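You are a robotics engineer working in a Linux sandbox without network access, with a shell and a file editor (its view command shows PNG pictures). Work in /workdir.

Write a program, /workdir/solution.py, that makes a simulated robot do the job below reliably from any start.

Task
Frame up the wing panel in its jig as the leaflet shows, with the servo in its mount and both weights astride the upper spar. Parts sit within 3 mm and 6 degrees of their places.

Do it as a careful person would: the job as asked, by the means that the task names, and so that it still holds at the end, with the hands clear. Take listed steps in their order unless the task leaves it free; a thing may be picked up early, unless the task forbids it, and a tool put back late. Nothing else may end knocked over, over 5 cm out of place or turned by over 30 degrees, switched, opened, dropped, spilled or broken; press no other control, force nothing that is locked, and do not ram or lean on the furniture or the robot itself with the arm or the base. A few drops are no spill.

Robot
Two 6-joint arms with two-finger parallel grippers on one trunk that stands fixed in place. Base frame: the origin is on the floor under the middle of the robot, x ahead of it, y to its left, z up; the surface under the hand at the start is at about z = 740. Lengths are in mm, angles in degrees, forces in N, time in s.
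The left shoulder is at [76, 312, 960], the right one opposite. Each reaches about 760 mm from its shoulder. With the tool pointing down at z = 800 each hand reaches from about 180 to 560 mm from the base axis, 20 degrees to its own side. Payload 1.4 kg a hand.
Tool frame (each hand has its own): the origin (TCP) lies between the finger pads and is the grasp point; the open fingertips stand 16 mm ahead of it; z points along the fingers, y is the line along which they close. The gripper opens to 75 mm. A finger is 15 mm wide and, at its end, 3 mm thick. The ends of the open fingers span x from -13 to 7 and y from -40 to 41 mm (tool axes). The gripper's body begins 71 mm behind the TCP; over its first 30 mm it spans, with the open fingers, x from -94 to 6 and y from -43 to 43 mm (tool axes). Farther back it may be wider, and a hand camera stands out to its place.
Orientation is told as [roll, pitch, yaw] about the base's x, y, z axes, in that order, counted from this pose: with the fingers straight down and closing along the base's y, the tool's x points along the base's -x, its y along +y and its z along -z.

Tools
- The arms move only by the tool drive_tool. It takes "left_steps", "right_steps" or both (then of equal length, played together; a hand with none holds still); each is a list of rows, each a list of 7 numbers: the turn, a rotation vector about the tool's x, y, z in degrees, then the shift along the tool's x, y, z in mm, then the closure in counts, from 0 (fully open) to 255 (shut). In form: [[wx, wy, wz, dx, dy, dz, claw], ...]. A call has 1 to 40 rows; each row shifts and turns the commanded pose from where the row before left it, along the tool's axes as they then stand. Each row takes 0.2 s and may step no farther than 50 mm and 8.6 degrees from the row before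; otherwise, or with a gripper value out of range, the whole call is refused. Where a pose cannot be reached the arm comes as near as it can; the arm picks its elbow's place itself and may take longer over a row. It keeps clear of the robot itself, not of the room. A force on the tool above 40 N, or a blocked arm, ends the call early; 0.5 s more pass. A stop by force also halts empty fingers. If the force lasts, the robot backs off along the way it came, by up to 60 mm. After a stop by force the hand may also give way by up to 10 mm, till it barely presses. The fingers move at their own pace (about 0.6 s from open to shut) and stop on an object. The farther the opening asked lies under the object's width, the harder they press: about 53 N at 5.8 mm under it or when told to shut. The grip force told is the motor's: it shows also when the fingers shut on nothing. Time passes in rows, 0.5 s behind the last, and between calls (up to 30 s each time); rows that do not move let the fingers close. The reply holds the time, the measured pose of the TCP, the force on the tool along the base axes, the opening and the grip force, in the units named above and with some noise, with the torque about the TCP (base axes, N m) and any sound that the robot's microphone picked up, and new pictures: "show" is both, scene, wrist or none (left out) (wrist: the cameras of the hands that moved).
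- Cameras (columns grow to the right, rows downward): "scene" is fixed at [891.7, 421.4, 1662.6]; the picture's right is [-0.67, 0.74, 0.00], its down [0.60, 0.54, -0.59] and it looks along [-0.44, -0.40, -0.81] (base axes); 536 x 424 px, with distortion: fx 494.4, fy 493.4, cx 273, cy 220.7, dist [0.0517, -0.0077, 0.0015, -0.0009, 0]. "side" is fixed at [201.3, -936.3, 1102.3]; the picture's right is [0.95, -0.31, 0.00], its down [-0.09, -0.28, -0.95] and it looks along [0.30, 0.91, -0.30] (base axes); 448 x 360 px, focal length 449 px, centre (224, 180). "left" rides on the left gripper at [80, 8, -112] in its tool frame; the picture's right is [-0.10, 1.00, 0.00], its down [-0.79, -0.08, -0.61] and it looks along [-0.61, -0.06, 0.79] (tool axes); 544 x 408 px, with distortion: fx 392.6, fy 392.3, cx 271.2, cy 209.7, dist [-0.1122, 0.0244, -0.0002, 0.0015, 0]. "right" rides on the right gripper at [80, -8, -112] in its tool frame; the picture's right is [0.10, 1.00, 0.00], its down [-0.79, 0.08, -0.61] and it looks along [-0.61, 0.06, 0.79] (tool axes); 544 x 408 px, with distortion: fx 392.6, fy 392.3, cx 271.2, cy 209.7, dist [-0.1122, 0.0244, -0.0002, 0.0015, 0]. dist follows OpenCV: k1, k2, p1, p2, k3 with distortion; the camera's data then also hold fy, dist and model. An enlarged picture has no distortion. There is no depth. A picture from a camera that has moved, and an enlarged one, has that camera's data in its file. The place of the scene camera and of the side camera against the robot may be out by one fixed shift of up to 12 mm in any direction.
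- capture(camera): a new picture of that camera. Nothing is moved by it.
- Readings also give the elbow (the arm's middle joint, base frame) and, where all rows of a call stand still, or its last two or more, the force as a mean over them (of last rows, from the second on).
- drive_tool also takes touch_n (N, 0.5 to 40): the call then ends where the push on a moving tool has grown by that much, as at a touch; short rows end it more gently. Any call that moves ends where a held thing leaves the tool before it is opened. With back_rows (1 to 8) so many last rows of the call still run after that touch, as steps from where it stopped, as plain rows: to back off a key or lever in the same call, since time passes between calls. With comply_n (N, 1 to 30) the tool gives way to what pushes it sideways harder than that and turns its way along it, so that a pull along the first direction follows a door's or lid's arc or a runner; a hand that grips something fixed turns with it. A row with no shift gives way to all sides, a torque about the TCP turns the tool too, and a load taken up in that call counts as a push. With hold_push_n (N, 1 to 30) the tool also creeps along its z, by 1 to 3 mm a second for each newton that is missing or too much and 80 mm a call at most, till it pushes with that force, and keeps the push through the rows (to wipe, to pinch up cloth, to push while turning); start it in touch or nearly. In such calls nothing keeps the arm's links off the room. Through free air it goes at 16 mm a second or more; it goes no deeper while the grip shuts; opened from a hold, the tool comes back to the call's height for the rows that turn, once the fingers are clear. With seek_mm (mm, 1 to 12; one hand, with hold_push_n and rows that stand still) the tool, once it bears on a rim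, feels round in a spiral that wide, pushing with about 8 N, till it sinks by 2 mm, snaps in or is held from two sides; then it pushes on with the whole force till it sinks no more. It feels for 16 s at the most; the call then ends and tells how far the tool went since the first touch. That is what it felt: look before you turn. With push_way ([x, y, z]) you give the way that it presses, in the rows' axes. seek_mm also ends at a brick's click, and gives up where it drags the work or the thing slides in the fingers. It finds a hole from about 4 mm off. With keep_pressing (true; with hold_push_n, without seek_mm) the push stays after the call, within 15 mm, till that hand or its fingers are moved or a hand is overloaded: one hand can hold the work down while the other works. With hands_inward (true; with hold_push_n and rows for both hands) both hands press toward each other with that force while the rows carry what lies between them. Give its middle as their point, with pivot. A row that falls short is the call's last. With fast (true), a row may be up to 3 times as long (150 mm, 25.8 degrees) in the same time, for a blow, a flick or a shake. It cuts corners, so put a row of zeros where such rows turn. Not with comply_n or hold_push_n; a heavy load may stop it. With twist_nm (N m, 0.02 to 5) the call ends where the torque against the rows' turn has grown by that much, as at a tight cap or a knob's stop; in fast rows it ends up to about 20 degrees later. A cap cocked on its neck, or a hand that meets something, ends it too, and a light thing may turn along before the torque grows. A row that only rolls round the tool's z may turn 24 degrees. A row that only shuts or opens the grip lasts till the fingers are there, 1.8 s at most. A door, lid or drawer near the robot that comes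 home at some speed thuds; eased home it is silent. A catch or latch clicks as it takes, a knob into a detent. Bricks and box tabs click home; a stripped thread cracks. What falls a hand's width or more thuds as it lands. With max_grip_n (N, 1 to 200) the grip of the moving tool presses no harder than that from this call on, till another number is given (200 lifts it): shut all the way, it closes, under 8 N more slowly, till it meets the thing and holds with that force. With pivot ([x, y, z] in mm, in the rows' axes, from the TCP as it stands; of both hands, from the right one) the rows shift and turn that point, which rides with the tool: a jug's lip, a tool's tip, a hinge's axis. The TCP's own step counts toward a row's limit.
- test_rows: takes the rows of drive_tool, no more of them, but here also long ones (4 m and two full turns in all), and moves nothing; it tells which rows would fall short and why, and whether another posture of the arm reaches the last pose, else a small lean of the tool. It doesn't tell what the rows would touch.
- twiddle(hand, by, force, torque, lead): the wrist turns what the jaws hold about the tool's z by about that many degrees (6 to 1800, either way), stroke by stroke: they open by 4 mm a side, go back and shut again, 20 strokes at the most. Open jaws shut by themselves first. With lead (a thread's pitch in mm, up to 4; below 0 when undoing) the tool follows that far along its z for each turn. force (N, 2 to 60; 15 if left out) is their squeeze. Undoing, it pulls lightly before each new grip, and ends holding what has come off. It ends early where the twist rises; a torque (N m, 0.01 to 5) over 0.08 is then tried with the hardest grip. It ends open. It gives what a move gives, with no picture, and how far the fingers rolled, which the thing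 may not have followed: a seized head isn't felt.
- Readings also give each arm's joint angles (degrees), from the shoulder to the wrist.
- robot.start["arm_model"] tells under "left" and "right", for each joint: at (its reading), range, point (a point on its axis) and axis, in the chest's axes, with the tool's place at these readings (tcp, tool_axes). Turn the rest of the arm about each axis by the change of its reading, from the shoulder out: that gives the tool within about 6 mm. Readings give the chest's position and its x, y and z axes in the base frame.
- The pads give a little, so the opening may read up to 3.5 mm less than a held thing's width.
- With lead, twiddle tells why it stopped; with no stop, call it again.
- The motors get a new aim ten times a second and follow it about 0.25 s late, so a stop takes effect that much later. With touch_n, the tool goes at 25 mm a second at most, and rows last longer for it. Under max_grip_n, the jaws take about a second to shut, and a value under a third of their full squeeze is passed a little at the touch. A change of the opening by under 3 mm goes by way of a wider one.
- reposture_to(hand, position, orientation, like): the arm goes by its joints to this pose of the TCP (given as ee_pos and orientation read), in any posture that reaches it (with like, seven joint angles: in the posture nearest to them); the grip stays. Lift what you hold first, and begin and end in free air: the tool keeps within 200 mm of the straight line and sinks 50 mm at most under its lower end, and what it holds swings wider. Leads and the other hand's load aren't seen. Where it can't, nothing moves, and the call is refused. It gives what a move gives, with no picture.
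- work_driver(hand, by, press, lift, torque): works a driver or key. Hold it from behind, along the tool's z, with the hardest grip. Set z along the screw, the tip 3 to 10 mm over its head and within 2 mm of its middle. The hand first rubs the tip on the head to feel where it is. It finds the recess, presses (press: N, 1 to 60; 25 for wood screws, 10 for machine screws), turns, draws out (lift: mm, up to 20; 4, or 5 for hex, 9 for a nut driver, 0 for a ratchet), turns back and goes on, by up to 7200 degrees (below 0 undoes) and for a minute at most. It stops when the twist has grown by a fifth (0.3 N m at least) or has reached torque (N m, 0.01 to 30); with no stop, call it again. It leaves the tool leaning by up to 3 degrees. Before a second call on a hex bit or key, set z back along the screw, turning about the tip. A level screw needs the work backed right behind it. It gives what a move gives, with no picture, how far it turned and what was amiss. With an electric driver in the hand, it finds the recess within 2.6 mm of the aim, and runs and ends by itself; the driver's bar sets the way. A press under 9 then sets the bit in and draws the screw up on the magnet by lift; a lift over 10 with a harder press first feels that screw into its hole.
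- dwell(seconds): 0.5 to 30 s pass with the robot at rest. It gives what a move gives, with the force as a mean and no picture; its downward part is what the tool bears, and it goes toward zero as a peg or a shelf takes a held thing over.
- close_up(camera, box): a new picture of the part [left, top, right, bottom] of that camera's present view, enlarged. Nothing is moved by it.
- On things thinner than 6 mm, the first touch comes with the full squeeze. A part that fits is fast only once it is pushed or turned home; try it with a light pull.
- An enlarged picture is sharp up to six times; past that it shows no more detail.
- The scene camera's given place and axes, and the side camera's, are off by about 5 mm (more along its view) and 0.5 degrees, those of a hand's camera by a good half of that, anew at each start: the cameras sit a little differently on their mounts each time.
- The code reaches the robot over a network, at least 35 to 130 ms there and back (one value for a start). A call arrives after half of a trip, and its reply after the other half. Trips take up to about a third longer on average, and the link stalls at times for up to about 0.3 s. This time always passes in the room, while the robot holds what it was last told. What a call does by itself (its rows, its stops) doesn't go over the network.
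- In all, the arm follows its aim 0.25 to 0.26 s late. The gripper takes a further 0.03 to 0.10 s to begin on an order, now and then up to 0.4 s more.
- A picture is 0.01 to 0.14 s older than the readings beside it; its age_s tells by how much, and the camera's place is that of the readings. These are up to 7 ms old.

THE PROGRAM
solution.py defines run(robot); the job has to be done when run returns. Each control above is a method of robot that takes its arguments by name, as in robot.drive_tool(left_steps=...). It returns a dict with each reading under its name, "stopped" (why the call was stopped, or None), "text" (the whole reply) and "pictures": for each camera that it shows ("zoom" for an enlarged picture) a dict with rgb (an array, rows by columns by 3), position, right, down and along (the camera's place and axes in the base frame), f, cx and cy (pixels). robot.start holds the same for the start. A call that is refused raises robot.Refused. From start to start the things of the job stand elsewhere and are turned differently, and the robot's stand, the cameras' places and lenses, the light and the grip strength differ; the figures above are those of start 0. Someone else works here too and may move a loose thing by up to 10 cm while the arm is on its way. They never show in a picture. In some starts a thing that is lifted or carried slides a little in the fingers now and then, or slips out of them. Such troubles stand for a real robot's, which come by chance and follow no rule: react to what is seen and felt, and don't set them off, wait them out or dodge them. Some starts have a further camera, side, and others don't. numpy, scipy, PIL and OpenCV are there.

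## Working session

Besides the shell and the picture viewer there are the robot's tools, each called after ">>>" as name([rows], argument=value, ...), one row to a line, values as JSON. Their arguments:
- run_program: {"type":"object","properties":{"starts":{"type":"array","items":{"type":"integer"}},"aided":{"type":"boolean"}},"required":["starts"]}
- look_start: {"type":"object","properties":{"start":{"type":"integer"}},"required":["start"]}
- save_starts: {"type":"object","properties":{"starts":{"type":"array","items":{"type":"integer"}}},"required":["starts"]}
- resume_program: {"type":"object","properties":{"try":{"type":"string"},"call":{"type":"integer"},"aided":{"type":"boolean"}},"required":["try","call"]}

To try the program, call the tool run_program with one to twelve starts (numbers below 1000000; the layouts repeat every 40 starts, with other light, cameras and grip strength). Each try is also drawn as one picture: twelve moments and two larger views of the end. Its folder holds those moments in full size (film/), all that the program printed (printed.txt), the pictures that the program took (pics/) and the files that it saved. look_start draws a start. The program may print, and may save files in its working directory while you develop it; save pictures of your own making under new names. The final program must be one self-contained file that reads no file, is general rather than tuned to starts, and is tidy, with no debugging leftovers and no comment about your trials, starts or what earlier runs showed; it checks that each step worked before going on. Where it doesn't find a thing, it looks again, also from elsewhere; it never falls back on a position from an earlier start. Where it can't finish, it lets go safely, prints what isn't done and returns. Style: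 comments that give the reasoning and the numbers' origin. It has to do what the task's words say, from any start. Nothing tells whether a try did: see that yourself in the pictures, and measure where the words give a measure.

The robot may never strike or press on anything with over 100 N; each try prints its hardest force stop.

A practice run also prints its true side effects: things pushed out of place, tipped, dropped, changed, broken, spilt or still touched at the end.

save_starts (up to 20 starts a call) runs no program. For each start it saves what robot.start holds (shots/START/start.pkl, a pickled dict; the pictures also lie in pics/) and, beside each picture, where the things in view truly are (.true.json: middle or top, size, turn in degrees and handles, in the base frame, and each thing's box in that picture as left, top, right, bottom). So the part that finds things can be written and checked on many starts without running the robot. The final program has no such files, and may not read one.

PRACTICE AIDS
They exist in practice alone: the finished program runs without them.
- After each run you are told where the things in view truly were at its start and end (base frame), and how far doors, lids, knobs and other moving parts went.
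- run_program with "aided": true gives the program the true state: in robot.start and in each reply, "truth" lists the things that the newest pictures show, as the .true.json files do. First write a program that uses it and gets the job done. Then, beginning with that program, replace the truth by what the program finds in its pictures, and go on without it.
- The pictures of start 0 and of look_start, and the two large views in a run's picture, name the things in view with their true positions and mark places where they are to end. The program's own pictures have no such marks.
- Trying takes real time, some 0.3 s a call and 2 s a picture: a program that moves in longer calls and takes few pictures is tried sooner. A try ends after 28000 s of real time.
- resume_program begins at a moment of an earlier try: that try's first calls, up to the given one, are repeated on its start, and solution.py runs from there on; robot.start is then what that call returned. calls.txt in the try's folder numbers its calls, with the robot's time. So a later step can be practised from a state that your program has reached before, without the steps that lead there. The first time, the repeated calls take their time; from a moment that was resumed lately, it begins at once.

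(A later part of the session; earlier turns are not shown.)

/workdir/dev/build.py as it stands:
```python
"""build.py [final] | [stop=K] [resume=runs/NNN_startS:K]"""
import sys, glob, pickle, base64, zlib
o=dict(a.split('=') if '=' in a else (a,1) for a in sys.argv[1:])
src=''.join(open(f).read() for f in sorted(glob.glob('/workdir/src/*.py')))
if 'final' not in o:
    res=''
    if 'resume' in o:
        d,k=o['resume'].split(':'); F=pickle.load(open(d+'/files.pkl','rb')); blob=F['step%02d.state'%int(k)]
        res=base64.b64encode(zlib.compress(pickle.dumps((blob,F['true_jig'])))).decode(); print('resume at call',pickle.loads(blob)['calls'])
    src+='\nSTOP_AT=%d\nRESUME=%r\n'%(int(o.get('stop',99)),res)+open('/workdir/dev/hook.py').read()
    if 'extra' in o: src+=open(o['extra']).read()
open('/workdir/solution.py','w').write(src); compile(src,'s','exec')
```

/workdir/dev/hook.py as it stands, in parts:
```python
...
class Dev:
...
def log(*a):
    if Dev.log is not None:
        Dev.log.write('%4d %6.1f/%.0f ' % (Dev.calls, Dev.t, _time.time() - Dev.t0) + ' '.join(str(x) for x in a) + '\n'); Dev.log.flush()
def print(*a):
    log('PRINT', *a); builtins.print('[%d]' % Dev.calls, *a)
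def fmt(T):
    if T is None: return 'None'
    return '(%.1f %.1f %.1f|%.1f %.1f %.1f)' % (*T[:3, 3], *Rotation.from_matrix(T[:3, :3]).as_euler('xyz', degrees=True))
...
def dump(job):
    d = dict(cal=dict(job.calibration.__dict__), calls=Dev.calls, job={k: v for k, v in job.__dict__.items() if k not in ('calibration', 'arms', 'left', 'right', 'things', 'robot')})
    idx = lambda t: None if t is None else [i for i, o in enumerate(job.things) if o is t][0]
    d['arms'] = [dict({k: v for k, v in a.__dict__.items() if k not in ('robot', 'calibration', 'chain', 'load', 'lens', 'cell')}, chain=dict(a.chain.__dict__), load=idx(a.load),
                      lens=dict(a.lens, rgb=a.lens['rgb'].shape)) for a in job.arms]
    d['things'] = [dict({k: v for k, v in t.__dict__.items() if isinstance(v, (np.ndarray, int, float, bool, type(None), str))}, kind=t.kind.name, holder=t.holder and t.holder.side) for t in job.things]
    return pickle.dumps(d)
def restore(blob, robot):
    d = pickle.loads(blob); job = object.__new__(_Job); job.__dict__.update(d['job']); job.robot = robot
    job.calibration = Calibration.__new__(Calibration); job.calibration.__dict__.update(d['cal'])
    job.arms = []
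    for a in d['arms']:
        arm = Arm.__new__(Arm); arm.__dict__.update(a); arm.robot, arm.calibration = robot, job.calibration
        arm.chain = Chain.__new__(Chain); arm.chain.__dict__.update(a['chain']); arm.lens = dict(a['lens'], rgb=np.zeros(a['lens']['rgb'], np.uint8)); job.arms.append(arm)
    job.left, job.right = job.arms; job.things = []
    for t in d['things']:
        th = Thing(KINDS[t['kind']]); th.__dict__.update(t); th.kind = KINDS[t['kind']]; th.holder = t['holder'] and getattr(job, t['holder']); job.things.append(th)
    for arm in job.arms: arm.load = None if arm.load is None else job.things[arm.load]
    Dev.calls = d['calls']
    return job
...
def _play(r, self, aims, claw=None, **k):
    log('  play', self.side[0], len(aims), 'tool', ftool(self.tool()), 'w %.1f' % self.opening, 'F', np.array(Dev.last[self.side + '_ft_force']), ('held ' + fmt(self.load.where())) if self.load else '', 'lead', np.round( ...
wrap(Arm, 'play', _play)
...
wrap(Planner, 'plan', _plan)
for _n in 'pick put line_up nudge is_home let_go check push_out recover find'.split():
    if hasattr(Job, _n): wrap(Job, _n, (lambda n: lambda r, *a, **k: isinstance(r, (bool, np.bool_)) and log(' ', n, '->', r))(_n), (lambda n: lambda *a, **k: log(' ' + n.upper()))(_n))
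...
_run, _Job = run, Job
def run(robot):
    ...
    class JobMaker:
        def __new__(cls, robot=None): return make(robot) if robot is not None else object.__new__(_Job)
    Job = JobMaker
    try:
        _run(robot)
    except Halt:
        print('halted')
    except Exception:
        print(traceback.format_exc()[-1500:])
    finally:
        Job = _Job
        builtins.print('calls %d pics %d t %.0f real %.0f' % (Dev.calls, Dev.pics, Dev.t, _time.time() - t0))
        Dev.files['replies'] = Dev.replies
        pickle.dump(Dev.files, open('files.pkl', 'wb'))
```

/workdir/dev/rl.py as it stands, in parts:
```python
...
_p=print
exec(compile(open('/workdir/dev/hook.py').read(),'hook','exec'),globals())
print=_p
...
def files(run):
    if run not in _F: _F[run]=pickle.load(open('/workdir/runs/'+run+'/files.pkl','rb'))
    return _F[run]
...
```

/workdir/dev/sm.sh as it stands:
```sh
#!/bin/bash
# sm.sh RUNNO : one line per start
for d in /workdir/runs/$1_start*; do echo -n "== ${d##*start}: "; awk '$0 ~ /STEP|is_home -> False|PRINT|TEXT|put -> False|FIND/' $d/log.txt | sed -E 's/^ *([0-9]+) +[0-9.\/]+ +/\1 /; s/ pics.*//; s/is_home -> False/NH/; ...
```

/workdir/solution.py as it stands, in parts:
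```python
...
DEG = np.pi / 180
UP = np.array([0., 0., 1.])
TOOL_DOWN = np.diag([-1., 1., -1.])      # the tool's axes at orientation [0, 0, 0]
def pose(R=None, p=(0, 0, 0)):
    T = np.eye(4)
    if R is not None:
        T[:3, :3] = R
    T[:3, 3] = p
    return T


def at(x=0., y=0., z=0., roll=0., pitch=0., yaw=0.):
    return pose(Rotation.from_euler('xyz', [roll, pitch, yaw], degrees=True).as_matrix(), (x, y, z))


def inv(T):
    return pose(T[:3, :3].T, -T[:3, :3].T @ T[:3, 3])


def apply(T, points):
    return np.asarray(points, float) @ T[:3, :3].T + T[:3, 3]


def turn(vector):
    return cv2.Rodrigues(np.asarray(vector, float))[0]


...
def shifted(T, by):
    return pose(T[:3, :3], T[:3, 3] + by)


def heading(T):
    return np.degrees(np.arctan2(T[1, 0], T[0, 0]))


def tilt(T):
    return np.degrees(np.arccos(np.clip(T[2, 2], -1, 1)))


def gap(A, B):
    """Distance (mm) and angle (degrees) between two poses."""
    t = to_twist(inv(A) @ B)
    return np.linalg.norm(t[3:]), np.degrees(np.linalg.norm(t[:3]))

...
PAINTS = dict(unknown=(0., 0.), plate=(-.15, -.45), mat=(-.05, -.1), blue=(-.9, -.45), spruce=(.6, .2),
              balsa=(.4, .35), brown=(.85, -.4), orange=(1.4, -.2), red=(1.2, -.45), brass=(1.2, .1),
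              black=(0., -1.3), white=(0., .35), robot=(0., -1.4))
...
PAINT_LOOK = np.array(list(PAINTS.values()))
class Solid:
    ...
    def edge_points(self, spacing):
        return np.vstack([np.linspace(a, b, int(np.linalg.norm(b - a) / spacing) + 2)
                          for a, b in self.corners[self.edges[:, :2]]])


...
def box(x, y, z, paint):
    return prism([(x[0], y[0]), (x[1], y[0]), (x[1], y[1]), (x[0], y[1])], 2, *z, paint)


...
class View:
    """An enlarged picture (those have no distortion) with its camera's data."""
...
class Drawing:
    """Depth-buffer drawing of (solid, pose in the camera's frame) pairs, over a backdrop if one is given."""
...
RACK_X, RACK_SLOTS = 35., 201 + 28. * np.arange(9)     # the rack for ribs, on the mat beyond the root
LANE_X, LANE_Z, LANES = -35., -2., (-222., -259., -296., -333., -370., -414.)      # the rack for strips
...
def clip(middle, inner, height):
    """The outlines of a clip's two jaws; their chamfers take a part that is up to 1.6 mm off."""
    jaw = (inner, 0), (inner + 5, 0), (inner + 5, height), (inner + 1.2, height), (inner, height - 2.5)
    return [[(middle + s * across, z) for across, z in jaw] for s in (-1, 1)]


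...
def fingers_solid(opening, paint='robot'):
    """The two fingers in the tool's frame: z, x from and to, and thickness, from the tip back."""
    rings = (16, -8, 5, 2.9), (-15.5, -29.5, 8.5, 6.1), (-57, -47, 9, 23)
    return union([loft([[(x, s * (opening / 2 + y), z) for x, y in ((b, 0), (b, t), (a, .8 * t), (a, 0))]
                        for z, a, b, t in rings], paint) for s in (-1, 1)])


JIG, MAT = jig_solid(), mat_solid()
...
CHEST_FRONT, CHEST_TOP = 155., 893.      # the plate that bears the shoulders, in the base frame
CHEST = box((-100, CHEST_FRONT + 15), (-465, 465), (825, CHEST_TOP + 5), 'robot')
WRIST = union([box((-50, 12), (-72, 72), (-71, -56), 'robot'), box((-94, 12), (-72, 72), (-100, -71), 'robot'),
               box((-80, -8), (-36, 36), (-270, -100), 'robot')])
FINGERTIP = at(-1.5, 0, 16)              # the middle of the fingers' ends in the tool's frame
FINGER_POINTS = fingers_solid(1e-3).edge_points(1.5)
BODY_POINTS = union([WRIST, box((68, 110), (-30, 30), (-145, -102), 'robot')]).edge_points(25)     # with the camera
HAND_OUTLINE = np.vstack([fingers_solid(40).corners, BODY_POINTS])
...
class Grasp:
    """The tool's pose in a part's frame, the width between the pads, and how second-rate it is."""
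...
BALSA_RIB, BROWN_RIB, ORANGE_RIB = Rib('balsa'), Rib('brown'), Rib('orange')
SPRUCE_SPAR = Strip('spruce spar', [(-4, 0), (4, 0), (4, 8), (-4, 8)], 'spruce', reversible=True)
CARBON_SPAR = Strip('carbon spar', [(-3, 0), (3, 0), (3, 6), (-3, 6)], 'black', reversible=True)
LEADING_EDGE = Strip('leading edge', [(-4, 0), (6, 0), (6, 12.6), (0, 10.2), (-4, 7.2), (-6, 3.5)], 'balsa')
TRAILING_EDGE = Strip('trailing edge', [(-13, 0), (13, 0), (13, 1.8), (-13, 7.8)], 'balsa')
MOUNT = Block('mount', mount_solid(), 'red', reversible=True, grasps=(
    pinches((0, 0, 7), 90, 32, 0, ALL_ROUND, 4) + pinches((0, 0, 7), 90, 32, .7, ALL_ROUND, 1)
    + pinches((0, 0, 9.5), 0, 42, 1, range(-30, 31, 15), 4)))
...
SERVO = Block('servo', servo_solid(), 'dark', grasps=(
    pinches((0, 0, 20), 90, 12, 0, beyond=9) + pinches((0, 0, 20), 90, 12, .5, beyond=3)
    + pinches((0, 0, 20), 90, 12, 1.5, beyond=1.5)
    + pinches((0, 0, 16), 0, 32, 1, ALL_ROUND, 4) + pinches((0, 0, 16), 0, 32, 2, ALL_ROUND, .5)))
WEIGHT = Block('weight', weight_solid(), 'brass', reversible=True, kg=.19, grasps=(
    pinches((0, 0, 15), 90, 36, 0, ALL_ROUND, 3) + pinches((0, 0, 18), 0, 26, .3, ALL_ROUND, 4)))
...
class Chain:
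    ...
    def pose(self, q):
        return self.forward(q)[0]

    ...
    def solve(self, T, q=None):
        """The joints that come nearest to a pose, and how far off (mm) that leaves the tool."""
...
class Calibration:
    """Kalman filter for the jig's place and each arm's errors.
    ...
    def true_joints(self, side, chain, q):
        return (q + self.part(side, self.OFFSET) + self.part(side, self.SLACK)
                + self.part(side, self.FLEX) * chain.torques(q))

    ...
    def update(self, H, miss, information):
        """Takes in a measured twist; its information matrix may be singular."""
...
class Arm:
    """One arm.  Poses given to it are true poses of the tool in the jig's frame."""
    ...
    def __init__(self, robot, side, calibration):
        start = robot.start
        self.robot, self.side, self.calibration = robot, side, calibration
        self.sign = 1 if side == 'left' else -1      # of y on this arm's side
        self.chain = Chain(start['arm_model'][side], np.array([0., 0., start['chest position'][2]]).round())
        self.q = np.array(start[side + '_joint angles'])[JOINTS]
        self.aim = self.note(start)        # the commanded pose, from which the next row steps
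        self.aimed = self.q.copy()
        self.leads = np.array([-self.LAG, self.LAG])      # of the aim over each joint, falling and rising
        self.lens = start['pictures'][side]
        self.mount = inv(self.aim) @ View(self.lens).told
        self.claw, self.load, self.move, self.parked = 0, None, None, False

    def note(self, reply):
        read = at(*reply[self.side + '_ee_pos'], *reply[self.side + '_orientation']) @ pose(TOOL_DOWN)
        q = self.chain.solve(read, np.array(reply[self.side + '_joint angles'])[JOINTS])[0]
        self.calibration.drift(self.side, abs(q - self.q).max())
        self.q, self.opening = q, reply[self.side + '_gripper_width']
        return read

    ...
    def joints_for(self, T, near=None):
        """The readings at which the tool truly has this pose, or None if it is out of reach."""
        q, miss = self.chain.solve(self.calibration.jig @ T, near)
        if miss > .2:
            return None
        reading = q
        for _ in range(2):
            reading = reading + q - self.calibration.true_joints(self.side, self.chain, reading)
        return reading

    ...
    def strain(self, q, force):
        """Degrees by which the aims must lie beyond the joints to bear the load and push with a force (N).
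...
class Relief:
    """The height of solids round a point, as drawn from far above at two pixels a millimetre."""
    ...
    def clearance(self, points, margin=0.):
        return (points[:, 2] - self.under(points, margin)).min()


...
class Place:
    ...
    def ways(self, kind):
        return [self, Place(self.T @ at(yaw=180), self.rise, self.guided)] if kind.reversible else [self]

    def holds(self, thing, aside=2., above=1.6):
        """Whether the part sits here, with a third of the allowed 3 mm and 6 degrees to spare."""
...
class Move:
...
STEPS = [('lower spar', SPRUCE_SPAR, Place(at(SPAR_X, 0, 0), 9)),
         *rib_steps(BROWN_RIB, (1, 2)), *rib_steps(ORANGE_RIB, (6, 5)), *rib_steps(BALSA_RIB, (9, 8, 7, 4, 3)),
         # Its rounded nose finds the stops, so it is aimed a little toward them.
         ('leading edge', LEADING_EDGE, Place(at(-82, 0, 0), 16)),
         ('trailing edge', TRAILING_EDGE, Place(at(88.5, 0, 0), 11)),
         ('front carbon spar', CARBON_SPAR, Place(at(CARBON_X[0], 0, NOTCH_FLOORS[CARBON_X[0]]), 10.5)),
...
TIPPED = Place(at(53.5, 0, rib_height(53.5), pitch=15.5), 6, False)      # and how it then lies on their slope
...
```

```bash
cd /workdir; python3 - <<'E'
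s=open('dev/hook.py').read()
s=s.replace("if k not in ('robot', 'calibration', 'chain', 'load', 'lens', 'cell')}, chain","if k not in ('robot', 'calibration', 'chain', 'load', 'lens', 'cell', 'move')}, move=a.move and (a.move.grasp.tool, a.move.grasp.width), chain")
s=s.replace("job.arms.append(arm)\n","job.arms.append(arm)\n        if arm.__dict__.get('move'): arm.move = Move(); arm.move.grasp = Grasp(*a['move'], 0)\n")
s=s.replace("print(traceback.format_exc()[-1500:])","log(traceback.format_exc()); print('CRASH', traceback.format_exc()[-200:])")
s=s.replace("'pick put line_up nudge is_home let_go check push_out recover find'","'pick put line_up nudge is_home let_go check push_out recover find'")
open('dev/hook.py','w').write(s)
E
python3 - <<'E'
import pickle
F=pickle.load(open('/workdir/runs/022_start0/files.pkl','rb'))
for c,n,k,r in F['replies']:
    if n=='close_up' and c<60 and k['box'][0]>0:
        p=pickle.loads(F['%04d.snap'%c])['picture']; import cv2,numpy as np
        print(k['box'],{a:b for a,b in p.items() if a in('f','cx','cy')},cv2.imdecode(np.frombuffer(p['rgb'],np.uint8),1).shape)
S=pickle.load(open('/workdir/shots/0/start.pkl','rb')); print({a:b for a,b in S['pictures']['left'].items() if a!='rgb'})
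E
cat > dev/fake.py <<'E'
"""fake.py JX JY [seed=N] [skip=K] [drop=step:n] ... : runs solution.py (dev build) on an ideal stand-in"""
import sys, os, pickle, time
o=dict(a.split('=') for a in sys.argv[3:]); name=o.get('name','0'); os.makedirs('/workdir/runs/fake%s'%name,exist_ok=True); os.chdir('/workdir/runs/fake%s'%name)
import glob
src=''.join(open(f).read() for f in sorted(glob.glob('/workdir/src/*.py')))
exec(compile(src+'\nSTOP_AT=%d\nRESUME=""\n'%int(o.get('stop',99))+open('/workdir/dev/hook.py').read(),'solution','exec'),globals())
cv2.setNumThreads(1)
RGB=dict(unknown=(175,177,180),plate=(100,105,115),mat=(145,150,155),blue=(60,95,160),spruce=(225,190,120),balsa=(235,220,165),brown=(150,100,70),orange=(225,130,45),red=(185,45,45),brass=(205,170,50),black=(35,35,37),white=(230,230,230),robot=(30,30,30))
RGB=np.array([RGB[k] for k in PAINTS],float)
class Body:
    def __init__(s,kind,T):
        s.kind,s.T,s.hand=kind,T,None; s.pts=kind.solid.edge_points(4 if not isinstance(kind,Block) else 2)
class Sim:
    class Refused(Exception): pass
    def __init__(s,jig,bodies):
        s.start=pickle.load(open('/workdir/shots/0/start.pkl','rb')); s.jig,s.bodies,s.t=jig,bodies,0; s.cal=Calibration(); s.arms={}; s.warned=set(); s.events={}
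        for side in 'left','right':
            a=s.arms[side]=Arm(s,side,s.cal); a.load=None; a.free=a.q.copy(); a.cmd=a.q.copy()
    def true(s,a,q=None): return inv(s.jig)@a.chain.pose(s.cal.true_joints(a.side,a.chain,a.q if q is None else q))
    def where(s,b): return b.T if b.hand is None else s.true(b.hand)@b.T
    def relief(s,p,without):
        key=(tuple(np.round(p[:2]/20)),id(without),tuple(round(float(b.T[:3,3].sum()),1) if not b.hand else 0 for b in s.bodies))
        if s.events.get('key')!=key:
            r=Relief([(JIG,np.eye(4)),(MAT,np.eye(4))]+[(b.kind.solid,b.T) for b in s.bodies if b is not without and not b.hand],p); r.grown[0]=cv2.erode(r.grown[0],np.ones((5,5))); s.events.update(key=key,relief=r)
        return s.events['relief']
    def settle(s,b):
        r=s.relief(b.T[:3,3],b)
        if b.kind is TRAILING_EDGE and abs(b.T[0,3]-54)<4 and abs(b.T[1,3])<3: b.T=TIPPED.T.copy(); return
        for _,k,p in STEPS:
            for w in p.ways(k):
                if k is b.kind and gap(w.T,b.T)[0]<5 and gap(w.T,b.T)[1]<5: b.T=w.T.copy(); return
        m=apply(b.T,b.kind.middle); R=b.T[:3,:3]; i=np.argmax(abs(R[2])); v=R[:,i]*np.sign(R[2,i]); c=np.cross(v,UP); R=turn(c/max(np.linalg.norm(c),1e-9)*np.arccos(min(v[2],1)))@R
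        b.T=pose(R,m)@at(*-b.kind.middle); b.T=shifted(b.T,-UP*r.clearance(apply(b.T,b.pts)))
    def warn(s,what):
        if (what,Dev.calls) not in s.warned: s.warned.add((what,Dev.calls)); log('TEXT SIM',what)
    def drive_tool(s,left_steps=None,right_steps=None,max_grip_n=None):
        stopped=None
        for side,rows in ('left',left_steps),('right',right_steps):
            a=s.arms[side]
            for n,row in enumerate(rows or []):
                assert np.linalg.norm(row[:3])<=8.6 and np.linalg.norm(row[3:6])<=50 and len(rows)<=40 and 0<=row[6]<=255
                a.aim=a.aim@pose(turn(np.array(row[:3])*DEG),row[3:6]); a.cmd,miss=a.chain.solve(a.aim,a.cmd); s.t+=.2
                if miss>3: s.warn('out of reach')
                kg=a.load.kind.kg if a.load else 0; load,a.load=a.load,None
                a.free=np.clip(a.free,a.cmd-a.LAG,a.cmd+a.LAG); q=a.free-a.strain(a.free,UP*9.81*kg); a.load=load; T=s.true(a,q)
                if T[2,3]<90:
                    r=s.relief(T[:3,3],a.load); near=min(s.bodies,key=lambda b:np.linalg.norm(b.T[:3,3]-T[:3,3]))
                    if a.load:
                        want=[w for _,k,p in STEPS if k is a.load.kind for w in p.ways(k)]+[a.move.place] if a.move else []
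                        deep=-r.clearance(apply(T@a.load.T,a.load.pts))
                        if deep>0 and a.q is not None:
                            before=s.true(a); drop=max(before[2,3]-T[2,3]-deep,-.0) if -r.clearance(apply(before@a.load.T,a.load.pts))<.3 else 0
                            T2=shifted(before,-UP*max(0,r.clearance(apply(before@a.load.T,a.load.pts))))
                            if T[2,3]<before[2,3]+.5:
                                q=a.chain.solve(s.jig@T2,q)[0]; q=q+q-s.cal.true_joints(side,a.chain,q); q=a.chain.solve(a.chain.pose(q)@inv(s.true(a,q))@T2,q)[0]; T=s.true(a,q)
                            else: s.warn('load scrapes')
                    fp=FINGER_POINTS+np.sign(FINGER_POINTS)*(0,a.opening/2+.3,0)
                    te=[b for b in s.bodies if b.kind is TRAILING_EDGE and not b.hand and 50<b.T[0,3]<80]
                    if te and not a.load and a.opening>60 and T[2,3]<35 and apply(T,FINGERTIP[:3,3])[0]>65: te[0].T=at(88.5,0,0)
                    elif r.clearance(apply(T,fp))<-1.5 and not (te and a.opening>60): s.warn('fingers hit')
                B=apply(s.jig@T,BODY_POINTS)
                if ((B[:,0]<CHEST_FRONT)&(B[:,2]<CHEST_TOP)).any(): s.warn('chest hit')
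                other=s.arms['left' if side=='right' else 'right']
                if np.linalg.norm(apply(T,HAND_OUTLINE[::4])[:,None]-apply(s.true(other),HAND_OUTLINE[::4]),axis=2).min()<25: s.warn('hands meet')
                a.q=q; want=np.interp(row[6],(0,80,160,215,255),(75,51.1,28,12.3,0))
                if a.load and want>a.opening+1:
                    b=a.load; b.T=s.where(b); b.hand=a.load=None; s.settle(b)
                if not a.load and want<a.opening-1:
                    for b in s.bodies:
                        if b.hand: continue
                        P=apply(inv(T)@b.T,b.kind.solid.edge_points(1.) if isinstance(b.kind,Block) else np.vstack([b.pts,apply(at(z=-6),b.pts[b.pts[:,2]>12])])) if np.linalg.norm(b.T[:3,3]-T[:3,3])<200 else np.zeros((0,3))
                        P=P[(P[:,0]<8)&(P[:,0]>-11-np.maximum(16-P[:,2],0)*.6)&(P[:,2]<16)&(P[:,2]>-20)&(abs(P[:,1])<a.opening/2+1)]
                        if len(P)>3 and np.ptp(P[:,1])>want:
                            G=inv(T)@b.T; i=np.argmax(abs(G[1,:3])); v=G[:3,i]*np.sign(G[1,i]); C=pose(turn(np.cross(v,[0,1,0]))); c=P.mean(0); C=at(*c)@C@at(*-c); P=apply(C,P)
                            b.T=at(y=-(P[:,1].min()+P[:,1].max())/2)@C@G; b.hand=a; a.load=b; a.opening=np.ptp(P[:,1])-.4; s.events['since']=0; break
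                if not a.load: a.opening=want
                elif T[2,3]>70 and s.drop(a.load):
                    b=a.load; b.T=s.where(b); b.hand=a.load=None; a.opening=0.
                    if isinstance(b.kind,Rib) or o.get('tumble'): b.T=b.T@at(*b.kind.middle)@(at(roll=90) if isinstance(b.kind,Rib) else at(pitch=90))@at(*-b.kind.middle)
                    s.settle(b); log('TEXT SIM dropped at',fmt(b.T)); stopped='stopped in row %d (%s hand): the held thing left the tool'%(n+1,side); a.aim=a.chain.pose(a.q); a.cmd=a.q.copy(); a.free=a.q.copy(); break
        s.t+=.6; r=dict(t=s.t,stopped=stopped,text='',pictures={})
        for side,a in s.arms.items():
            T=a.chain.pose(a.q); r.update({side+'_ee_pos':T[:3,3].tolist(),side+'_orientation':Rotation.from_matrix(T[:3,:3]@TOOL_DOWN).as_euler('xyz',degrees=True).tolist(),side+'_joint angles':np.insert(a.q,2,0).tolist(),side+'_gripper_width':a.opening,side+'_ft_force':[0,0,0],side+'_grip_force':25.*bool(a.load)})
        return r
    def drop(s,b):
        if 'drop' in o and b.kind.name.startswith(o['drop'].split(':')[0]) and not s.events.get('dropped'):
            s.events['since']+=1
            if s.events['since']>int(o['drop'].split(':')[1]): s.events['dropped']=True; return True
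    def close_up(s,camera,box):
        a=s.arms[camera]; k=544/(box[2]-box[0]); told=a.chain.pose(a.q)@a.mount; s.t+=.3
        p=dict(rgb=np.zeros((408,544,3)),f=a.lens['f']*k,cx=(a.lens['cx']-box[0])*k,cy=(a.lens['cy']-box[1])*k,position=told[:3,3],right=told[:3,0],down=told[:3,1],along=told[:3,2])
        v=View(dict(p,rgb=np.zeros((816,1088,3)),f=2*p['f'],cx=2*p['cx']+.5,cy=2*p['cy']+.5)); into=inv(s.true(a)@a.mount)
        things=[(MAT,np.eye(4)),(JIG,np.eye(4)),(CHEST,inv(s.jig))]+[(b.kind.solid,s.where(b)) for b in s.bodies]
        for h in s.arms.values(): things+=[(fingers_solid(h.opening),s.true(h)),(WRIST,s.true(h))]
        d=Drawing(v,[(a_,into@b_) for a_,b_ in things],into[:3,2]); col=RGB[d.paints]*np.exp(d.looks[:,1]-PAINT_LOOK[d.paints,1])[:,None]
        im=cv2.resize(col.astype(np.float32)[d.face],(544,408),interpolation=cv2.INTER_AREA); p['rgb']=np.clip(im+np.random.default_rng(0).normal(0,1.5,im.shape),0,255).astype(np.uint8)
        truth=[dict(name=b.kind.name,centre=(apply(s.where(b),b.kind.middle)+s.jig[:3,3]).round(1).tolist(),yaw=round(heading(s.where(b))),tilt=round(tilt(s.where(b)))) for b in s.bodies]
        Dev.true_jig=s.jig[:3,3]
        return dict(t=s.t,stopped=None,text='',pictures=dict(zoom=p),truth=truth)
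rng=np.random.default_rng(int(o.get('seed',0))); JX,JY=map(float,sys.argv[1:3])
order=[BALSA_RIB,ORANGE_RIB,BROWN_RIB,BALSA_RIB,BALSA_RIB,ORANGE_RIB,BALSA_RIB,BROWN_RIB,BALSA_RIB]
bodies=[Body(k,at(35,y,-14)) for k,y in zip(order,RACK_SLOTS)]+[Body(k,at(-35,y,-2,yaw=90)) for k,y in zip((SPRUCE_SPAR,CARBON_SPAR,SPRUCE_SPAR,CARBON_SPAR,LEADING_EDGE,TRAILING_EDGE),LANES)]
if 'le' in o: bodies[13].T=at(0,-505,-26,yaw=90+float(o['le']))
ys=rng.permutation([-150,-30,120,290])+rng.uniform(-25,25,4)
bodies+=[Body(k,at(rng.uniform(-180,-140),y,-14,yaw=rng.uniform(-180,180))) for k,y in zip((MOUNT,SERVO,WEIGHT,WEIGHT),ys)]
if 'side' in o: bodies[16].T=bodies[16].T@at(z=6,pitch=90*int(o['side']))@at(z=-12)
for key,i in ('mount',15),('servo',16),('weight',17):
    if key in o: bodies[i].T=at(*eval(o[key]))
sim=Sim(at(JX,JY,766,yaw=float(o.get('yaw',0))),bodies)
if 'skip' in o:      # the first steps are done already
    K=int(o['skip']); _install=_Job.install
    def install(self,kind,place):
        if sum(t.placed for t in self.things)>=K: return _install(self,kind,place)
        th=[t for t in self.things if t.kind is kind and not t.placed][0]
        b=min([b for b in bodies if b.kind is kind and not hasattr(b,'done')],key=lambda b:0 if th.T is None else np.linalg.norm(b.T[:3,3]-th.T[:3,3])); b.T=place.T.copy(); b.done=True; th.T=place.T.copy(); th.placed=True
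    _Job.install=install
_pick=_Job.pick
def pick(self,thing,move):
    sim.arms[move.arm.side].move=move
    if 'move' in o and thing.kind.name.startswith(o['move'].split(':')[0]) and not sim.events.get('moved'):
        b=min(bodies,key=lambda b:np.linalg.norm(b.T[:3,3]-thing.T[:3,3])); d=eval(o['move'].split(':')[1]); b.T=shifted(b.T,(d[0],d[1],40))@at(yaw=d[2]); sim.settle(b); sim.events['moved']=True; log('TEXT SIM moved to',fmt(b.T))
    return _pick(self,thing,move)
_Job.pick=pick
run(sim)
class _T:
    def __init__(s,b): s.kind=b.kind; s.b=b
    def where(s): return sim.where(s.b)
builtins.print('in place:',sum(any(b.kind is k and p.holds(_T(b)) for b in bodies) for _,k,p in STEPS),'of',len(STEPS))
E
(time python3 dev/fake.py 467 -60 name=0 > /tmp/f0.txt 2>&1 &  time python3 dev/fake.py 517 -10 name=1 skip=10 le=13 > /tmp/f1.txt 2>&1; wait); tail -n 12 /tmp/f0.txt /tmp/f1.txt
```

```text
[135, 139, 407, 343] {'f': 764.5, 'cx': 272.9, 'cy': 141.3} (410, 544, 3)
[236, 40, 539, 267] {'f': 661.3, 'cx': 60.7, 'cy': 307.2} (410, 544, 3)
[135, 139, 407, 343] {'f': 764.5, 'cx': 272.9, 'cy': 141.3} (410, 544, 3)
[4, 45, 307, 271] {'f': 657.6, 'cx': 482.9, 'cy': 298.9} (410, 544, 3)
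[53, 111, 221, 237] {'f': 1200.5, 'cx': 697.9, 'cy': 318.9} (410, 544, 3)
[55, 86, 219, 209] {'f': 1222.8, 'cx': 706.9, 'cy': 408.0} (410, 544, 3)
[55, 86, 219, 209] {'f': 1222.8, 'cx': 706.9, 'cy': 408.0} (410, 544, 3)
[238, 40, 540, 267] {'f': 662.6, 'cx': 57.6, 'cy': 307.4} (410, 544, 3)
[362, 155, 502, 259] {'f': 1438.4, 'cx': -334.4, 'cy': 214.8} (410, 544, 3)
{'position': array([ 173.4,  484.4, 1085.3]), 'right': array([0.0941, 0.9955, 0.0109]), 'down': array([ 0.7935, -0.0817,  0.6031]), 'along': array([ 0.6013, -0.0481, -0.7975]), 'f': 392.6, 'cx': 271.2, 'cy': 209.7, 'fy': 392.3, 'dist': array([-0.1122,  0.0244, -0.0002,  0.0015,  0.    ]), 'model': 'radial', 'age_s': 0.018}
==> /tmp/f0.txt <==
[418] The panel is framed up.
calls 418 pics 197 t 857 real 68
in place: 19 of 19

==> /tmp/f1.txt <==
[251] The panel is framed up.
calls 251 pics 113 t 541 real 63
in place: 19 of 19
real	1m3.413s
user	1m0.924s
sys	0m1.024s

real	1m8.260s
user	1m6.971s
sys	0m1.755s
```

```bash
cd /workdir; sed -i 's#runs/$1_start\*#runs/$1*#; s/echo -n "== ${d##\*start}: "/echo -n "== ${d##*\/}: "/' dev/sm.sh; dev/sm.sh fake; python3 dev/build.py
```

```text
== fake0: 21 S0;40 S1;56 TEXT SIM fingers hit;57 TEXT SIM fingers hit;58 S2;74 S3;90 S4;106 S5;139 TEXT SIM fingers hit;140 TEXT SIM fingers hit;141 S6;160 S7;177 S8;193 S9;209 S10;228 TEXT SIM fingers hit;229 TEXT SIM fingers hit;230 S11;256 S12;273 S13;292 S14;308 NH;311 NH;320 S15;320 FIND;325 FIND;338 FIND;342 FIND;364 S16;381 S17;400 S18;415 TEXT SIM fingers hit;418 The panel is framed up.;
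== fake1: 21 S10;21 FIND;57 TEXT SIM fingers hit;59 S11;88 TEXT SIM fingers hit;100 S12;117 S13;137 S14;154 S15;154 FIND;160 FIND;171 FIND;173 FIND;195 TEXT SIM fingers hit;196 TEXT SIM fingers hit;197 S16;212 TEXT SIM fingers hit;214 S17;233 S18;248 TEXT SIM fingers hit;251 The panel is framed up.;
```

>>> run_program(starts=[0,1,8,16,3,12,13], aided=true)

```text
start 0: the program ran to its end; ended at 799 s after 395 calls; force stops 0; side effects: none; picture: runs/024_start0/film.png
truly, at the start (base frame, mm): brown root rib middle [502.0, 197.0, 766.0], turned -90.0 degrees; brown root rib middle [502.0, 337.0, 766.0], turned -90.0 degrees; balsa rib middle [502.0, 365.0, 766.0], turned -90.0 degrees; balsa rib middle [502.0, 141.0, 766.0], turned -90.0 degrees; orange servo rib middle [502.0, 281.0, 766.0], turned -90.0 degrees; orange servo rib middle [502.0, 169.0, 766.0], turned -90.0 degrees; balsa rib middle [502.0, 253.0, 766.0], turned -90.0 degrees; balsa rib middle [502.0, 309.0, 766.0], turned -90.0 degrees; balsa rib middle [502.0, 225.0, 766.0], turned -90.0 degrees; spruce spar middle [432.0, -282.0, 768.0], turned 0.0 degrees; spruce spar middle [432.0, -356.0, 768.0], turned 0.0 degrees; carbon spar middle [432.0, -319.0, 767.0], turned 0.0 degrees; carbon spar middle [432.0, -393.0, 767.0], turned 0.0 degrees; leading edge strip middle [432.0, -430.0, 770.0], turned 0.0 degrees; trailing edge strip middle [432.0, -474.0, 768.0], turned 0.0 degrees; servo mount middle [264.0, -239.0, 757.0], turned 40.0 degrees
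truly, at the end (base frame, mm): brown root rib middle [466.0, 93.0, 780.0], turned -90.0 degrees; brown root rib middle [466.0, 54.0, 780.0], turned -90.0 degrees; balsa rib middle [466.0, 16.0, 780.0], turned -90.0 degrees; balsa rib middle [467.0, -212.0, 780.0], turned -90.0 degrees; orange servo rib middle [466.0, -60.0, 780.0], turned -90.0 degrees; orange servo rib middle [466.0, -97.0, 780.0], turned -90.0 degrees; balsa rib middle [466.0, -136.0, 780.0], turned -90.0 degrees; balsa rib middle [466.0, -22.0, 780.0], turned -90.0 degrees; balsa rib middle [466.0, -174.0, 780.0], turned -90.0 degrees; spruce spar middle [442.0, -60.0, 770.0], turned 90.0 degrees; spruce spar middle [441.0, -60.0, 790.0], turned 90.0 degrees; carbon spar middle [411.0, -60.0, 786.0], turned 90.0 degrees; carbon spar middle [498.0, -59.0, 783.0], turned 90.0 degrees; leading edge strip middle [385.0, -59.0, 772.0], turned -90.0 degrees; trailing edge strip middle [555.0, -59.0, 770.0], turned -90.0 degrees; servo mount middle [264.0, -239.0, 756.0], turned 39.0 degrees
[253] the fingers did not close on the leading edge
[394] no hand can grip the mount where it lies
[395] Not done: servo mount, servo, weight by the root, weight by the tip
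calls 395 pics 177 t 799 real 1036

start 1: the program ran to its end; ended at 497 s after 248 calls; force stops 0; side effects: none; picture: runs/024_start1/film.png
truly, at the start (base frame, mm): brown root rib middle [502.0, 147.0, 766.0], turned -90.0 degrees; brown root rib middle [502.0, 287.0, 766.0], turned -90.0 degrees; balsa rib middle [502.0, 315.0, 766.0], turned -90.0 degrees; balsa rib middle [502.0, 91.0, 766.0], turned -90.0 degrees; orange servo rib middle [502.0, 231.0, 766.0], turned -90.0 degrees; orange servo rib middle [502.0, 119.0, 766.0], turned -90.0 degrees; balsa rib middle [502.0, 203.0, 766.0], turned -90.0 degrees; balsa rib middle [502.0, 259.0, 766.0], turned -90.0 degrees; balsa rib middle [502.0, 175.0, 766.0], turned -90.0 degrees; spruce spar middle [432.0, -332.0, 768.0], turned 0.0 degrees; spruce spar middle [432.0, -406.0, 768.0], turned 0.0 degrees; carbon spar middle [432.0, -369.0, 767.0], turned 0.0 degrees; carbon spar middle [432.0, -443.0, 767.0], turned 0.0 degrees; leading edge strip middle [546.0, -612.0, 746.0], turned 13.0 degrees; trailing edge strip middle [432.0, -524.0, 768.0], turned 0.0 degrees; servo mount middle [330.0, 234.0, 757.0], turned 68.0 degrees
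truly, at the end (base frame, mm): brown root rib middle [467.0, 42.0, 780.0], turned -90.0 degrees; brown root rib middle [467.0, 4.0, 780.0], turned -90.0 degrees; balsa rib middle [467.0, -34.0, 780.0], turned -90.0 degrees; balsa rib middle [466.0, -262.0, 780.0], turned -90.0 degrees; orange servo rib middle [467.0, -110.0, 780.0], turned -90.0 degrees; orange servo rib middle [467.0, -148.0, 780.0], turned -90.0 degrees; balsa rib middle [466.0, -186.0, 780.0], turned -90.0 degrees; balsa rib middle [467.0, -72.0, 780.0], turned -90.0 degrees; balsa rib middle [466.0, -224.0, 780.0], turned -90.0 degrees; spruce spar middle [442.0, -109.0, 770.0], turned 90.0 degrees; spruce spar middle [432.0, -406.0, 768.0], turned 0.0 degrees; carbon spar middle [432.0, -369.0, 767.0], turned 0.0 degrees; carbon spar middle [432.0, -443.0, 767.0], turned 0.0 degrees; leading edge strip middle [546.0, -612.0, 746.0], turned 13.0 degrees; trailing edge strip middle [432.0, -524.0, 768.0], turned 0.0 degrees; servo mount middle [330.0, 234.0, 757.0], turned 68.0 degrees
[246] no hand can grip the leading edge where it lies
[248] Not done: leading edge, trailing edge, front carbon spar, rear carbon spar, upper spar, servo mount, servo, weight by the root, weight by the tip
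calls 248 pics 118 t 496 real 671

start 8: the program ran to its end; ended at 1061 s after 510 calls; force stops 1, the hardest at 40 N; side effects: none; picture: runs/024_start8/film.png
truly, at the start (base frame, mm): brown root rib middle [452.0, 197.0, 766.0], turned -90.0 degrees; brown root rib middle [452.0, 337.0, 766.0], turned -90.0 degrees; balsa rib middle [452.0, 365.0, 766.0], turned -90.0 degrees; balsa rib middle [452.0, 141.0, 766.0], turned -90.0 degrees; orange servo rib middle [452.0, 281.0, 766.0], turned -90.0 degrees; orange servo rib middle [452.0, 169.0, 766.0], turned -90.0 degrees; balsa rib middle [452.0, 253.0, 766.0], turned -90.0 degrees; balsa rib middle [452.0, 309.0, 766.0], turned -90.0 degrees; balsa rib middle [452.0, 225.0, 766.0], turned -90.0 degrees; spruce spar middle [382.0, -282.0, 768.0], turned 0.0 degrees; spruce spar middle [382.0, -356.0, 768.0], turned 0.0 degrees; carbon spar middle [382.0, -319.0, 767.0], turned 0.0 degrees; carbon spar middle [382.0, -393.0, 767.0], turned 0.0 degrees; leading edge strip middle [382.0, -430.0, 770.0], turned 0.0 degrees; trailing edge strip middle [382.0, -474.0, 768.0], turned 0.0 degrees; servo mount middle [321.0, 258.0, 757.0], turned -124.0 degrees
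truly, at the end (base frame, mm): brown root rib middle [417.0, 92.0, 780.0], turned -90.0 degrees; brown root rib middle [417.0, 54.0, 780.0], turned -90.0 degrees; balsa rib middle [417.0, 16.0, 780.0], turned -90.0 degrees; balsa rib middle [417.0, -212.0, 780.0], turned -90.0 degrees; orange servo rib middle [417.0, -60.0, 780.0], turned -90.0 degrees; orange servo rib middle [417.0, -98.0, 780.0], turned -90.0 degrees; balsa rib middle [417.0, -136.0, 780.0], turned -90.0 degrees; balsa rib middle [417.0, -22.0, 780.0], turned -90.0 degrees; balsa rib middle [417.0, -174.0, 780.0], turned -90.0 degrees; spruce spar middle [392.0, -61.0, 770.0], turned 90.0 degrees; spruce spar middle [392.0, -61.0, 790.0], turned 90.0 degrees; carbon spar middle [362.0, -61.0, 786.0], turned 90.0 degrees; carbon spar middle [449.0, -61.0, 783.0], turned 90.0 degrees; leading edge strip middle [336.0, -60.0, 772.0], turned -90.0 degrees; trailing edge strip middle [506.0, -60.0, 770.0], turned -90.0 degrees; servo mount middle [422.0, -79.0, 781.0], turned 90.0 degrees
[510] The panel is framed up.
calls 510 pics 227 t 1061 real 1593

start 16: the program ran to its end; ended at 712 s after 346 calls; force stops 0; side effects: none; picture: runs/024_start16/film.png
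truly, at the start (base frame, mm): brown root rib middle [552.0, 247.0, 766.0], turned -90.0 degrees; brown root rib middle [552.0, 387.0, 766.0], turned -90.0 degrees; balsa rib middle [552.0, 415.0, 766.0], turned -90.0 degrees; balsa rib middle [552.0, 191.0, 766.0], turned -90.0 degrees; orange servo rib middle [552.0, 331.0, 766.0], turned -90.0 degrees; orange servo rib middle [552.0, 219.0, 766.0], turned -90.0 degrees; balsa rib middle [552.0, 303.0, 766.0], turned -90.0 degrees; balsa rib middle [552.0, 359.0, 766.0], turned -90.0 degrees; balsa rib middle [552.0, 275.0, 766.0], turned -90.0 degrees; spruce spar middle [482.0, -232.0, 768.0], turned 0.0 degrees; spruce spar middle [482.0, -306.0, 768.0], turned 0.0 degrees; carbon spar middle [482.0, -269.0, 767.0], turned 0.0 degrees; carbon spar middle [482.0, -343.0, 767.0], turned 0.0 degrees; leading edge strip middle [482.0, -380.0, 770.0], turned 0.0 degrees; trailing edge strip middle [482.0, -424.0, 768.0], turned 0.0 degrees; servo mount middle [340.0, -64.0, 757.0], turned -105.0 degrees
truly, at the end (base frame, mm): brown root rib middle [517.0, 142.0, 780.0], turned -90.0 degrees; brown root rib middle [517.0, 104.0, 780.0], turned -90.0 degrees; balsa rib middle [517.0, 66.0, 780.0], turned -90.0 degrees; balsa rib middle [518.0, -162.0, 780.0], turned -90.0 degrees; orange servo rib middle [518.0, -10.0, 780.0], turned -90.0 degrees; orange servo rib middle [517.0, -48.0, 780.0], turned -90.0 degrees; balsa rib middle [517.0, -86.0, 780.0], turned -90.0 degrees; balsa rib middle [517.0, 28.0, 780.0], turned -90.0 degrees; balsa rib middle [517.0, -124.0, 780.0], turned -90.0 degrees; spruce spar middle [492.0, -10.0, 770.0], turned 90.0 degrees; spruce spar middle [482.0, -306.0, 768.0],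 turned 0.0 degrees; carbon spar middle [482.0, -269.0, 767.0], turned 0.0 degrees; carbon spar middle [482.0, -343.0, 767.0], turned 0.0 degrees; leading edge strip middle [435.0, -10.0, 772.0], turned -90.0 degrees; trailing edge strip middle [507.0, -47.0, 797.0], turned -86.0 degrees; servo mount middle [340.0, -64.0, 757.0], turned -105.0 degrees
[293] the right arm stopped short: stopped in row 3 (right hand): the held thing left the tool; the commanded pose is now the measured one
[345] no hand can grip the trailing edge where it lies
[346] Not done: trailing edge, front carbon spar, rear carbon spar, upper spar, servo mount, servo, weight by the root, weight by the tip
calls 346 pics 162 t 712 real 978

start 3: the program ran to its end; ended at 711 s after 330 calls; force stops 0; side effects: none; picture: runs/024_start3/film.png
truly, at the start (base frame, mm): brown root rib middle [552.0, 147.0, 766.0], turned -90.0 degrees; brown root rib middle [552.0, 287.0, 766.0], turned -90.0 degrees; balsa rib middle [552.0, 315.0, 766.0], turned -90.0 degrees; balsa rib middle [552.0, 91.0, 766.0], turned -90.0 degrees; orange servo rib middle [552.0, 231.0, 766.0], turned -90.0 degrees; orange servo rib middle [552.0, 119.0, 766.0], turned -90.0 degrees; balsa rib middle [552.0, 203.0, 766.0], turned -90.0 degrees; balsa rib middle [552.0, 259.0, 766.0], turned -90.0 degrees; balsa rib middle [552.0, 175.0, 766.0], turned -90.0 degrees; spruce spar middle [482.0, -332.0, 768.0], turned 0.0 degrees; spruce spar middle [482.0, -406.0, 768.0], turned 0.0 degrees; carbon spar middle [482.0, -369.0, 767.0], turned 0.0 degrees; carbon spar middle [482.0, -443.0, 767.0], turned 0.0 degrees; leading edge strip middle [476.0, -612.0, 746.0], turned 167.0 degrees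; trailing edge strip middle [482.0, -524.0, 768.0], turned 0.0 degrees; servo mount middle [326.0, -140.0, 757.0], turned -122.0 degrees
truly, at the end (base frame, mm): brown root rib middle [517.0, 43.0, 780.0], turned -90.0 degrees; brown root rib middle [517.0, 4.0, 780.0], turned -90.0 degrees; balsa rib middle [517.0, -34.0, 780.0], turned -90.0 degrees; balsa rib middle [518.0, -262.0, 780.0], turned -90.0 degrees; orange servo rib middle [517.0, -110.0, 780.0], turned -90.0 degrees; orange servo rib middle [517.0, -148.0, 780.0], turned -90.0 degrees; balsa rib middle [517.0, -186.0, 780.0], turned -90.0 degrees; balsa rib middle [518.0, -72.0, 780.0], turned -90.0 degrees; balsa rib middle [517.0, -224.0, 780.0], turned -90.0 degrees; spruce spar middle [492.0, -110.0, 770.0], turned 90.0 degrees; spruce spar middle [482.0, -406.0, 768.0], turned 0.0 degrees; carbon spar middle [482.0, -369.0, 767.0], turned 0.0 degrees; carbon spar middle [482.0, -443.0, 767.0], turned 0.0 degrees; leading edge strip middle [476.0, -612.0, 746.0], turned 167.0 degrees; trailing edge strip middle [482.0, -524.0, 768.0], turned 0.0 degrees; servo mount middle [326.0, -140.0, 757.0], turned -122.0 degrees
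[329] no hand can grip the leading edge where it lies
[330] Not done: leading edge, trailing edge, front carbon spar, rear carbon spar, upper spar, servo mount, servo, weight by the root, weight by the tip
calls 330 pics 160 t 711 real 913

start 12: the program ran to its end; ended at 300 s after 142 calls; force stops 0; side effects: none; picture: runs/024_start12/film.png
truly, at the start (base frame, mm): brown root rib middle [502.0, 97.0, 766.0], turned -90.0 degrees; brown root rib middle [502.0, 237.0, 766.0], turned -90.0 degrees; balsa rib middle [502.0, 265.0, 766.0], turned -90.0 degrees; balsa rib middle [502.0, 41.0, 766.0], turned -90.0 degrees; orange servo rib middle [502.0, 181.0, 766.0], turned -90.0 degrees; orange servo rib middle [502.0, 69.0, 766.0], turned -90.0 degrees; balsa rib middle [502.0, 153.0, 766.0], turned -90.0 degrees; balsa rib middle [502.0, 209.0, 766.0], turned -90.0 degrees; balsa rib middle [502.0, 125.0, 766.0], turned -90.0 degrees; spruce spar middle [432.0, -382.0, 768.0], turned 0.0 degrees; spruce spar middle [432.0, -456.0, 768.0], turned 0.0 degrees; carbon spar middle [432.0, -419.0, 767.0], turned 0.0 degrees; carbon spar middle [432.0, -493.0, 767.0], turned 0.0 degrees; leading edge strip middle [432.0, -530.0, 770.0], turned 0.0 degrees; trailing edge strip middle [432.0, -574.0, 768.0], turned 0.0 degrees; servo mount middle [366.0, 265.0, 757.0], turned -5.0 degrees
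truly, at the end (base frame, mm): brown root rib middle [467.0, -8.0, 780.0], turned -90.0 degrees; brown root rib middle [467.0, -46.0, 780.0], turned -90.0 degrees; balsa rib middle [502.0, 265.0, 766.0], turned -90.0 degrees; balsa rib middle [502.0, 41.0, 766.0], turned -90.0 degrees; orange servo rib middle [467.0, -198.0, 780.0], turned -90.0 degrees; orange servo rib middle [502.0, 69.0, 766.0], turned -90.0 degrees; balsa rib middle [502.0, 153.0, 766.0], turned -90.0 degrees; balsa rib middle [502.0, 209.0, 766.0], turned -90.0 degrees; balsa rib middle [502.0, 125.0, 766.0], turned -90.0 degrees; spruce spar middle [442.0, -159.0, 770.0], turned 90.0 degrees; spruce spar middle [432.0, -456.0, 768.0], turned 0.0 degrees; carbon spar middle [432.0, -419.0, 767.0], turned 0.0 degrees; carbon spar middle [432.0, -493.0, 767.0], turned 0.0 degrees; leading edge strip middle [432.0, -530.0, 770.0], turned 0.0 degrees; trailing edge strip middle [432.0, -574.0, 768.0], turned 0.0 degrees; servo mount middle [366.0, 265.0, 757.0], turned -5.0 degrees
[141] no hand can grip the orange rib where it lies
[142] Not done: orange rib in slot 5, balsa rib in slot 9, balsa rib in slot 8, balsa rib in slot 7, balsa rib in slot 4, balsa rib in slot 3, leading edge, trailing edge, front carbon spar, rear carbon spar, upper spar, servo mount, servo, weight by the root, weight by the tip
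calls 142 pics 68 t 300 real 397

start 13: the program ran to its end; ended at 776 s after 384 calls; force stops 0; side effects: none; picture: runs/024_start13/film.png
truly, at the start (base frame, mm): brown root rib middle [502.0, 247.0, 766.0], turned -90.0 degrees; brown root rib middle [502.0, 387.0, 766.0], turned -90.0 degrees; balsa rib middle [502.0, 415.0, 766.0], turned -90.0 degrees; balsa rib middle [502.0, 191.0, 766.0], turned -90.0 degrees; orange servo rib middle [502.0, 331.0, 766.0], turned -90.0 degrees; orange servo rib middle [502.0, 219.0, 766.0], turned -90.0 degrees; balsa rib middle [502.0, 303.0, 766.0], turned -90.0 degrees; balsa rib middle [502.0, 359.0, 766.0], turned -90.0 degrees; balsa rib middle [502.0, 275.0, 766.0], turned -90.0 degrees; spruce spar middle [432.0, -232.0, 768.0], turned 0.0 degrees; spruce spar middle [432.0, -306.0, 768.0], turned 0.0 degrees; carbon spar middle [432.0, -269.0, 767.0], turned 0.0 degrees; carbon spar middle [432.0, -343.0, 767.0], turned 0.0 degrees; leading edge strip middle [432.0, -380.0, 770.0], turned 0.0 degrees; trailing edge strip middle [432.0, -424.0, 768.0], turned 0.0 degrees; servo mount middle [259.0, 203.0, 754.0], turned -116.0 degrees
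truly, at the end (base frame, mm): brown root rib middle [466.0, 142.0, 780.0], turned -90.0 degrees; brown root rib middle [467.0, 104.0, 780.0], turned -90.0 degrees; balsa rib middle [467.0, 66.0, 780.0], turned -90.0 degrees; balsa rib middle [467.0, -162.0, 780.0], turned -90.0 degrees; orange servo rib middle [467.0, -10.0, 780.0], turned -90.0 degrees; orange servo rib middle [467.0, -48.0, 780.0], turned -90.0 degrees; balsa rib middle [467.0, -86.0, 780.0], turned -90.0 degrees; balsa rib middle [467.0, 28.0, 780.0], turned -90.0 degrees; balsa rib middle [467.0, -124.0, 780.0], turned -90.0 degrees; spruce spar middle [442.0, -9.0, 770.0], turned 90.0 degrees; spruce spar middle [432.0, -306.0, 768.0], turned 0.0 degrees; carbon spar middle [432.0, -269.0, 767.0], turned 0.0 degrees; carbon spar middle [432.0, -343.0, 767.0], turned 0.0 degrees; leading edge strip middle [386.0, -11.0, 772.0], turned -90.0 degrees; trailing edge strip middle [432.0, -424.0, 768.0], turned 0.0 degrees; servo mount middle [259.0, 203.0, 754.0], turned -116.0 degrees
[326] the trailing edge is not where it was
[357] the trailing edge is not seen in the fingers
[361] the trailing edge is not seen in the fingers
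[365] the trailing edge is not seen in the fingers
[369] the trailing edge is not seen in the fingers
[373] the trailing edge is not seen in the fingers
[377] the trailing edge is not seen in the fingers
[381] the trailing edge is not seen in the fingers
[382] the trailing edge would not go in
[384] Not done: trailing edge, front carbon spar, rear carbon spar, upper spar, servo mount, servo, weight by the root, weight by the tip
calls 384 pics 179 t 776 real 994
```

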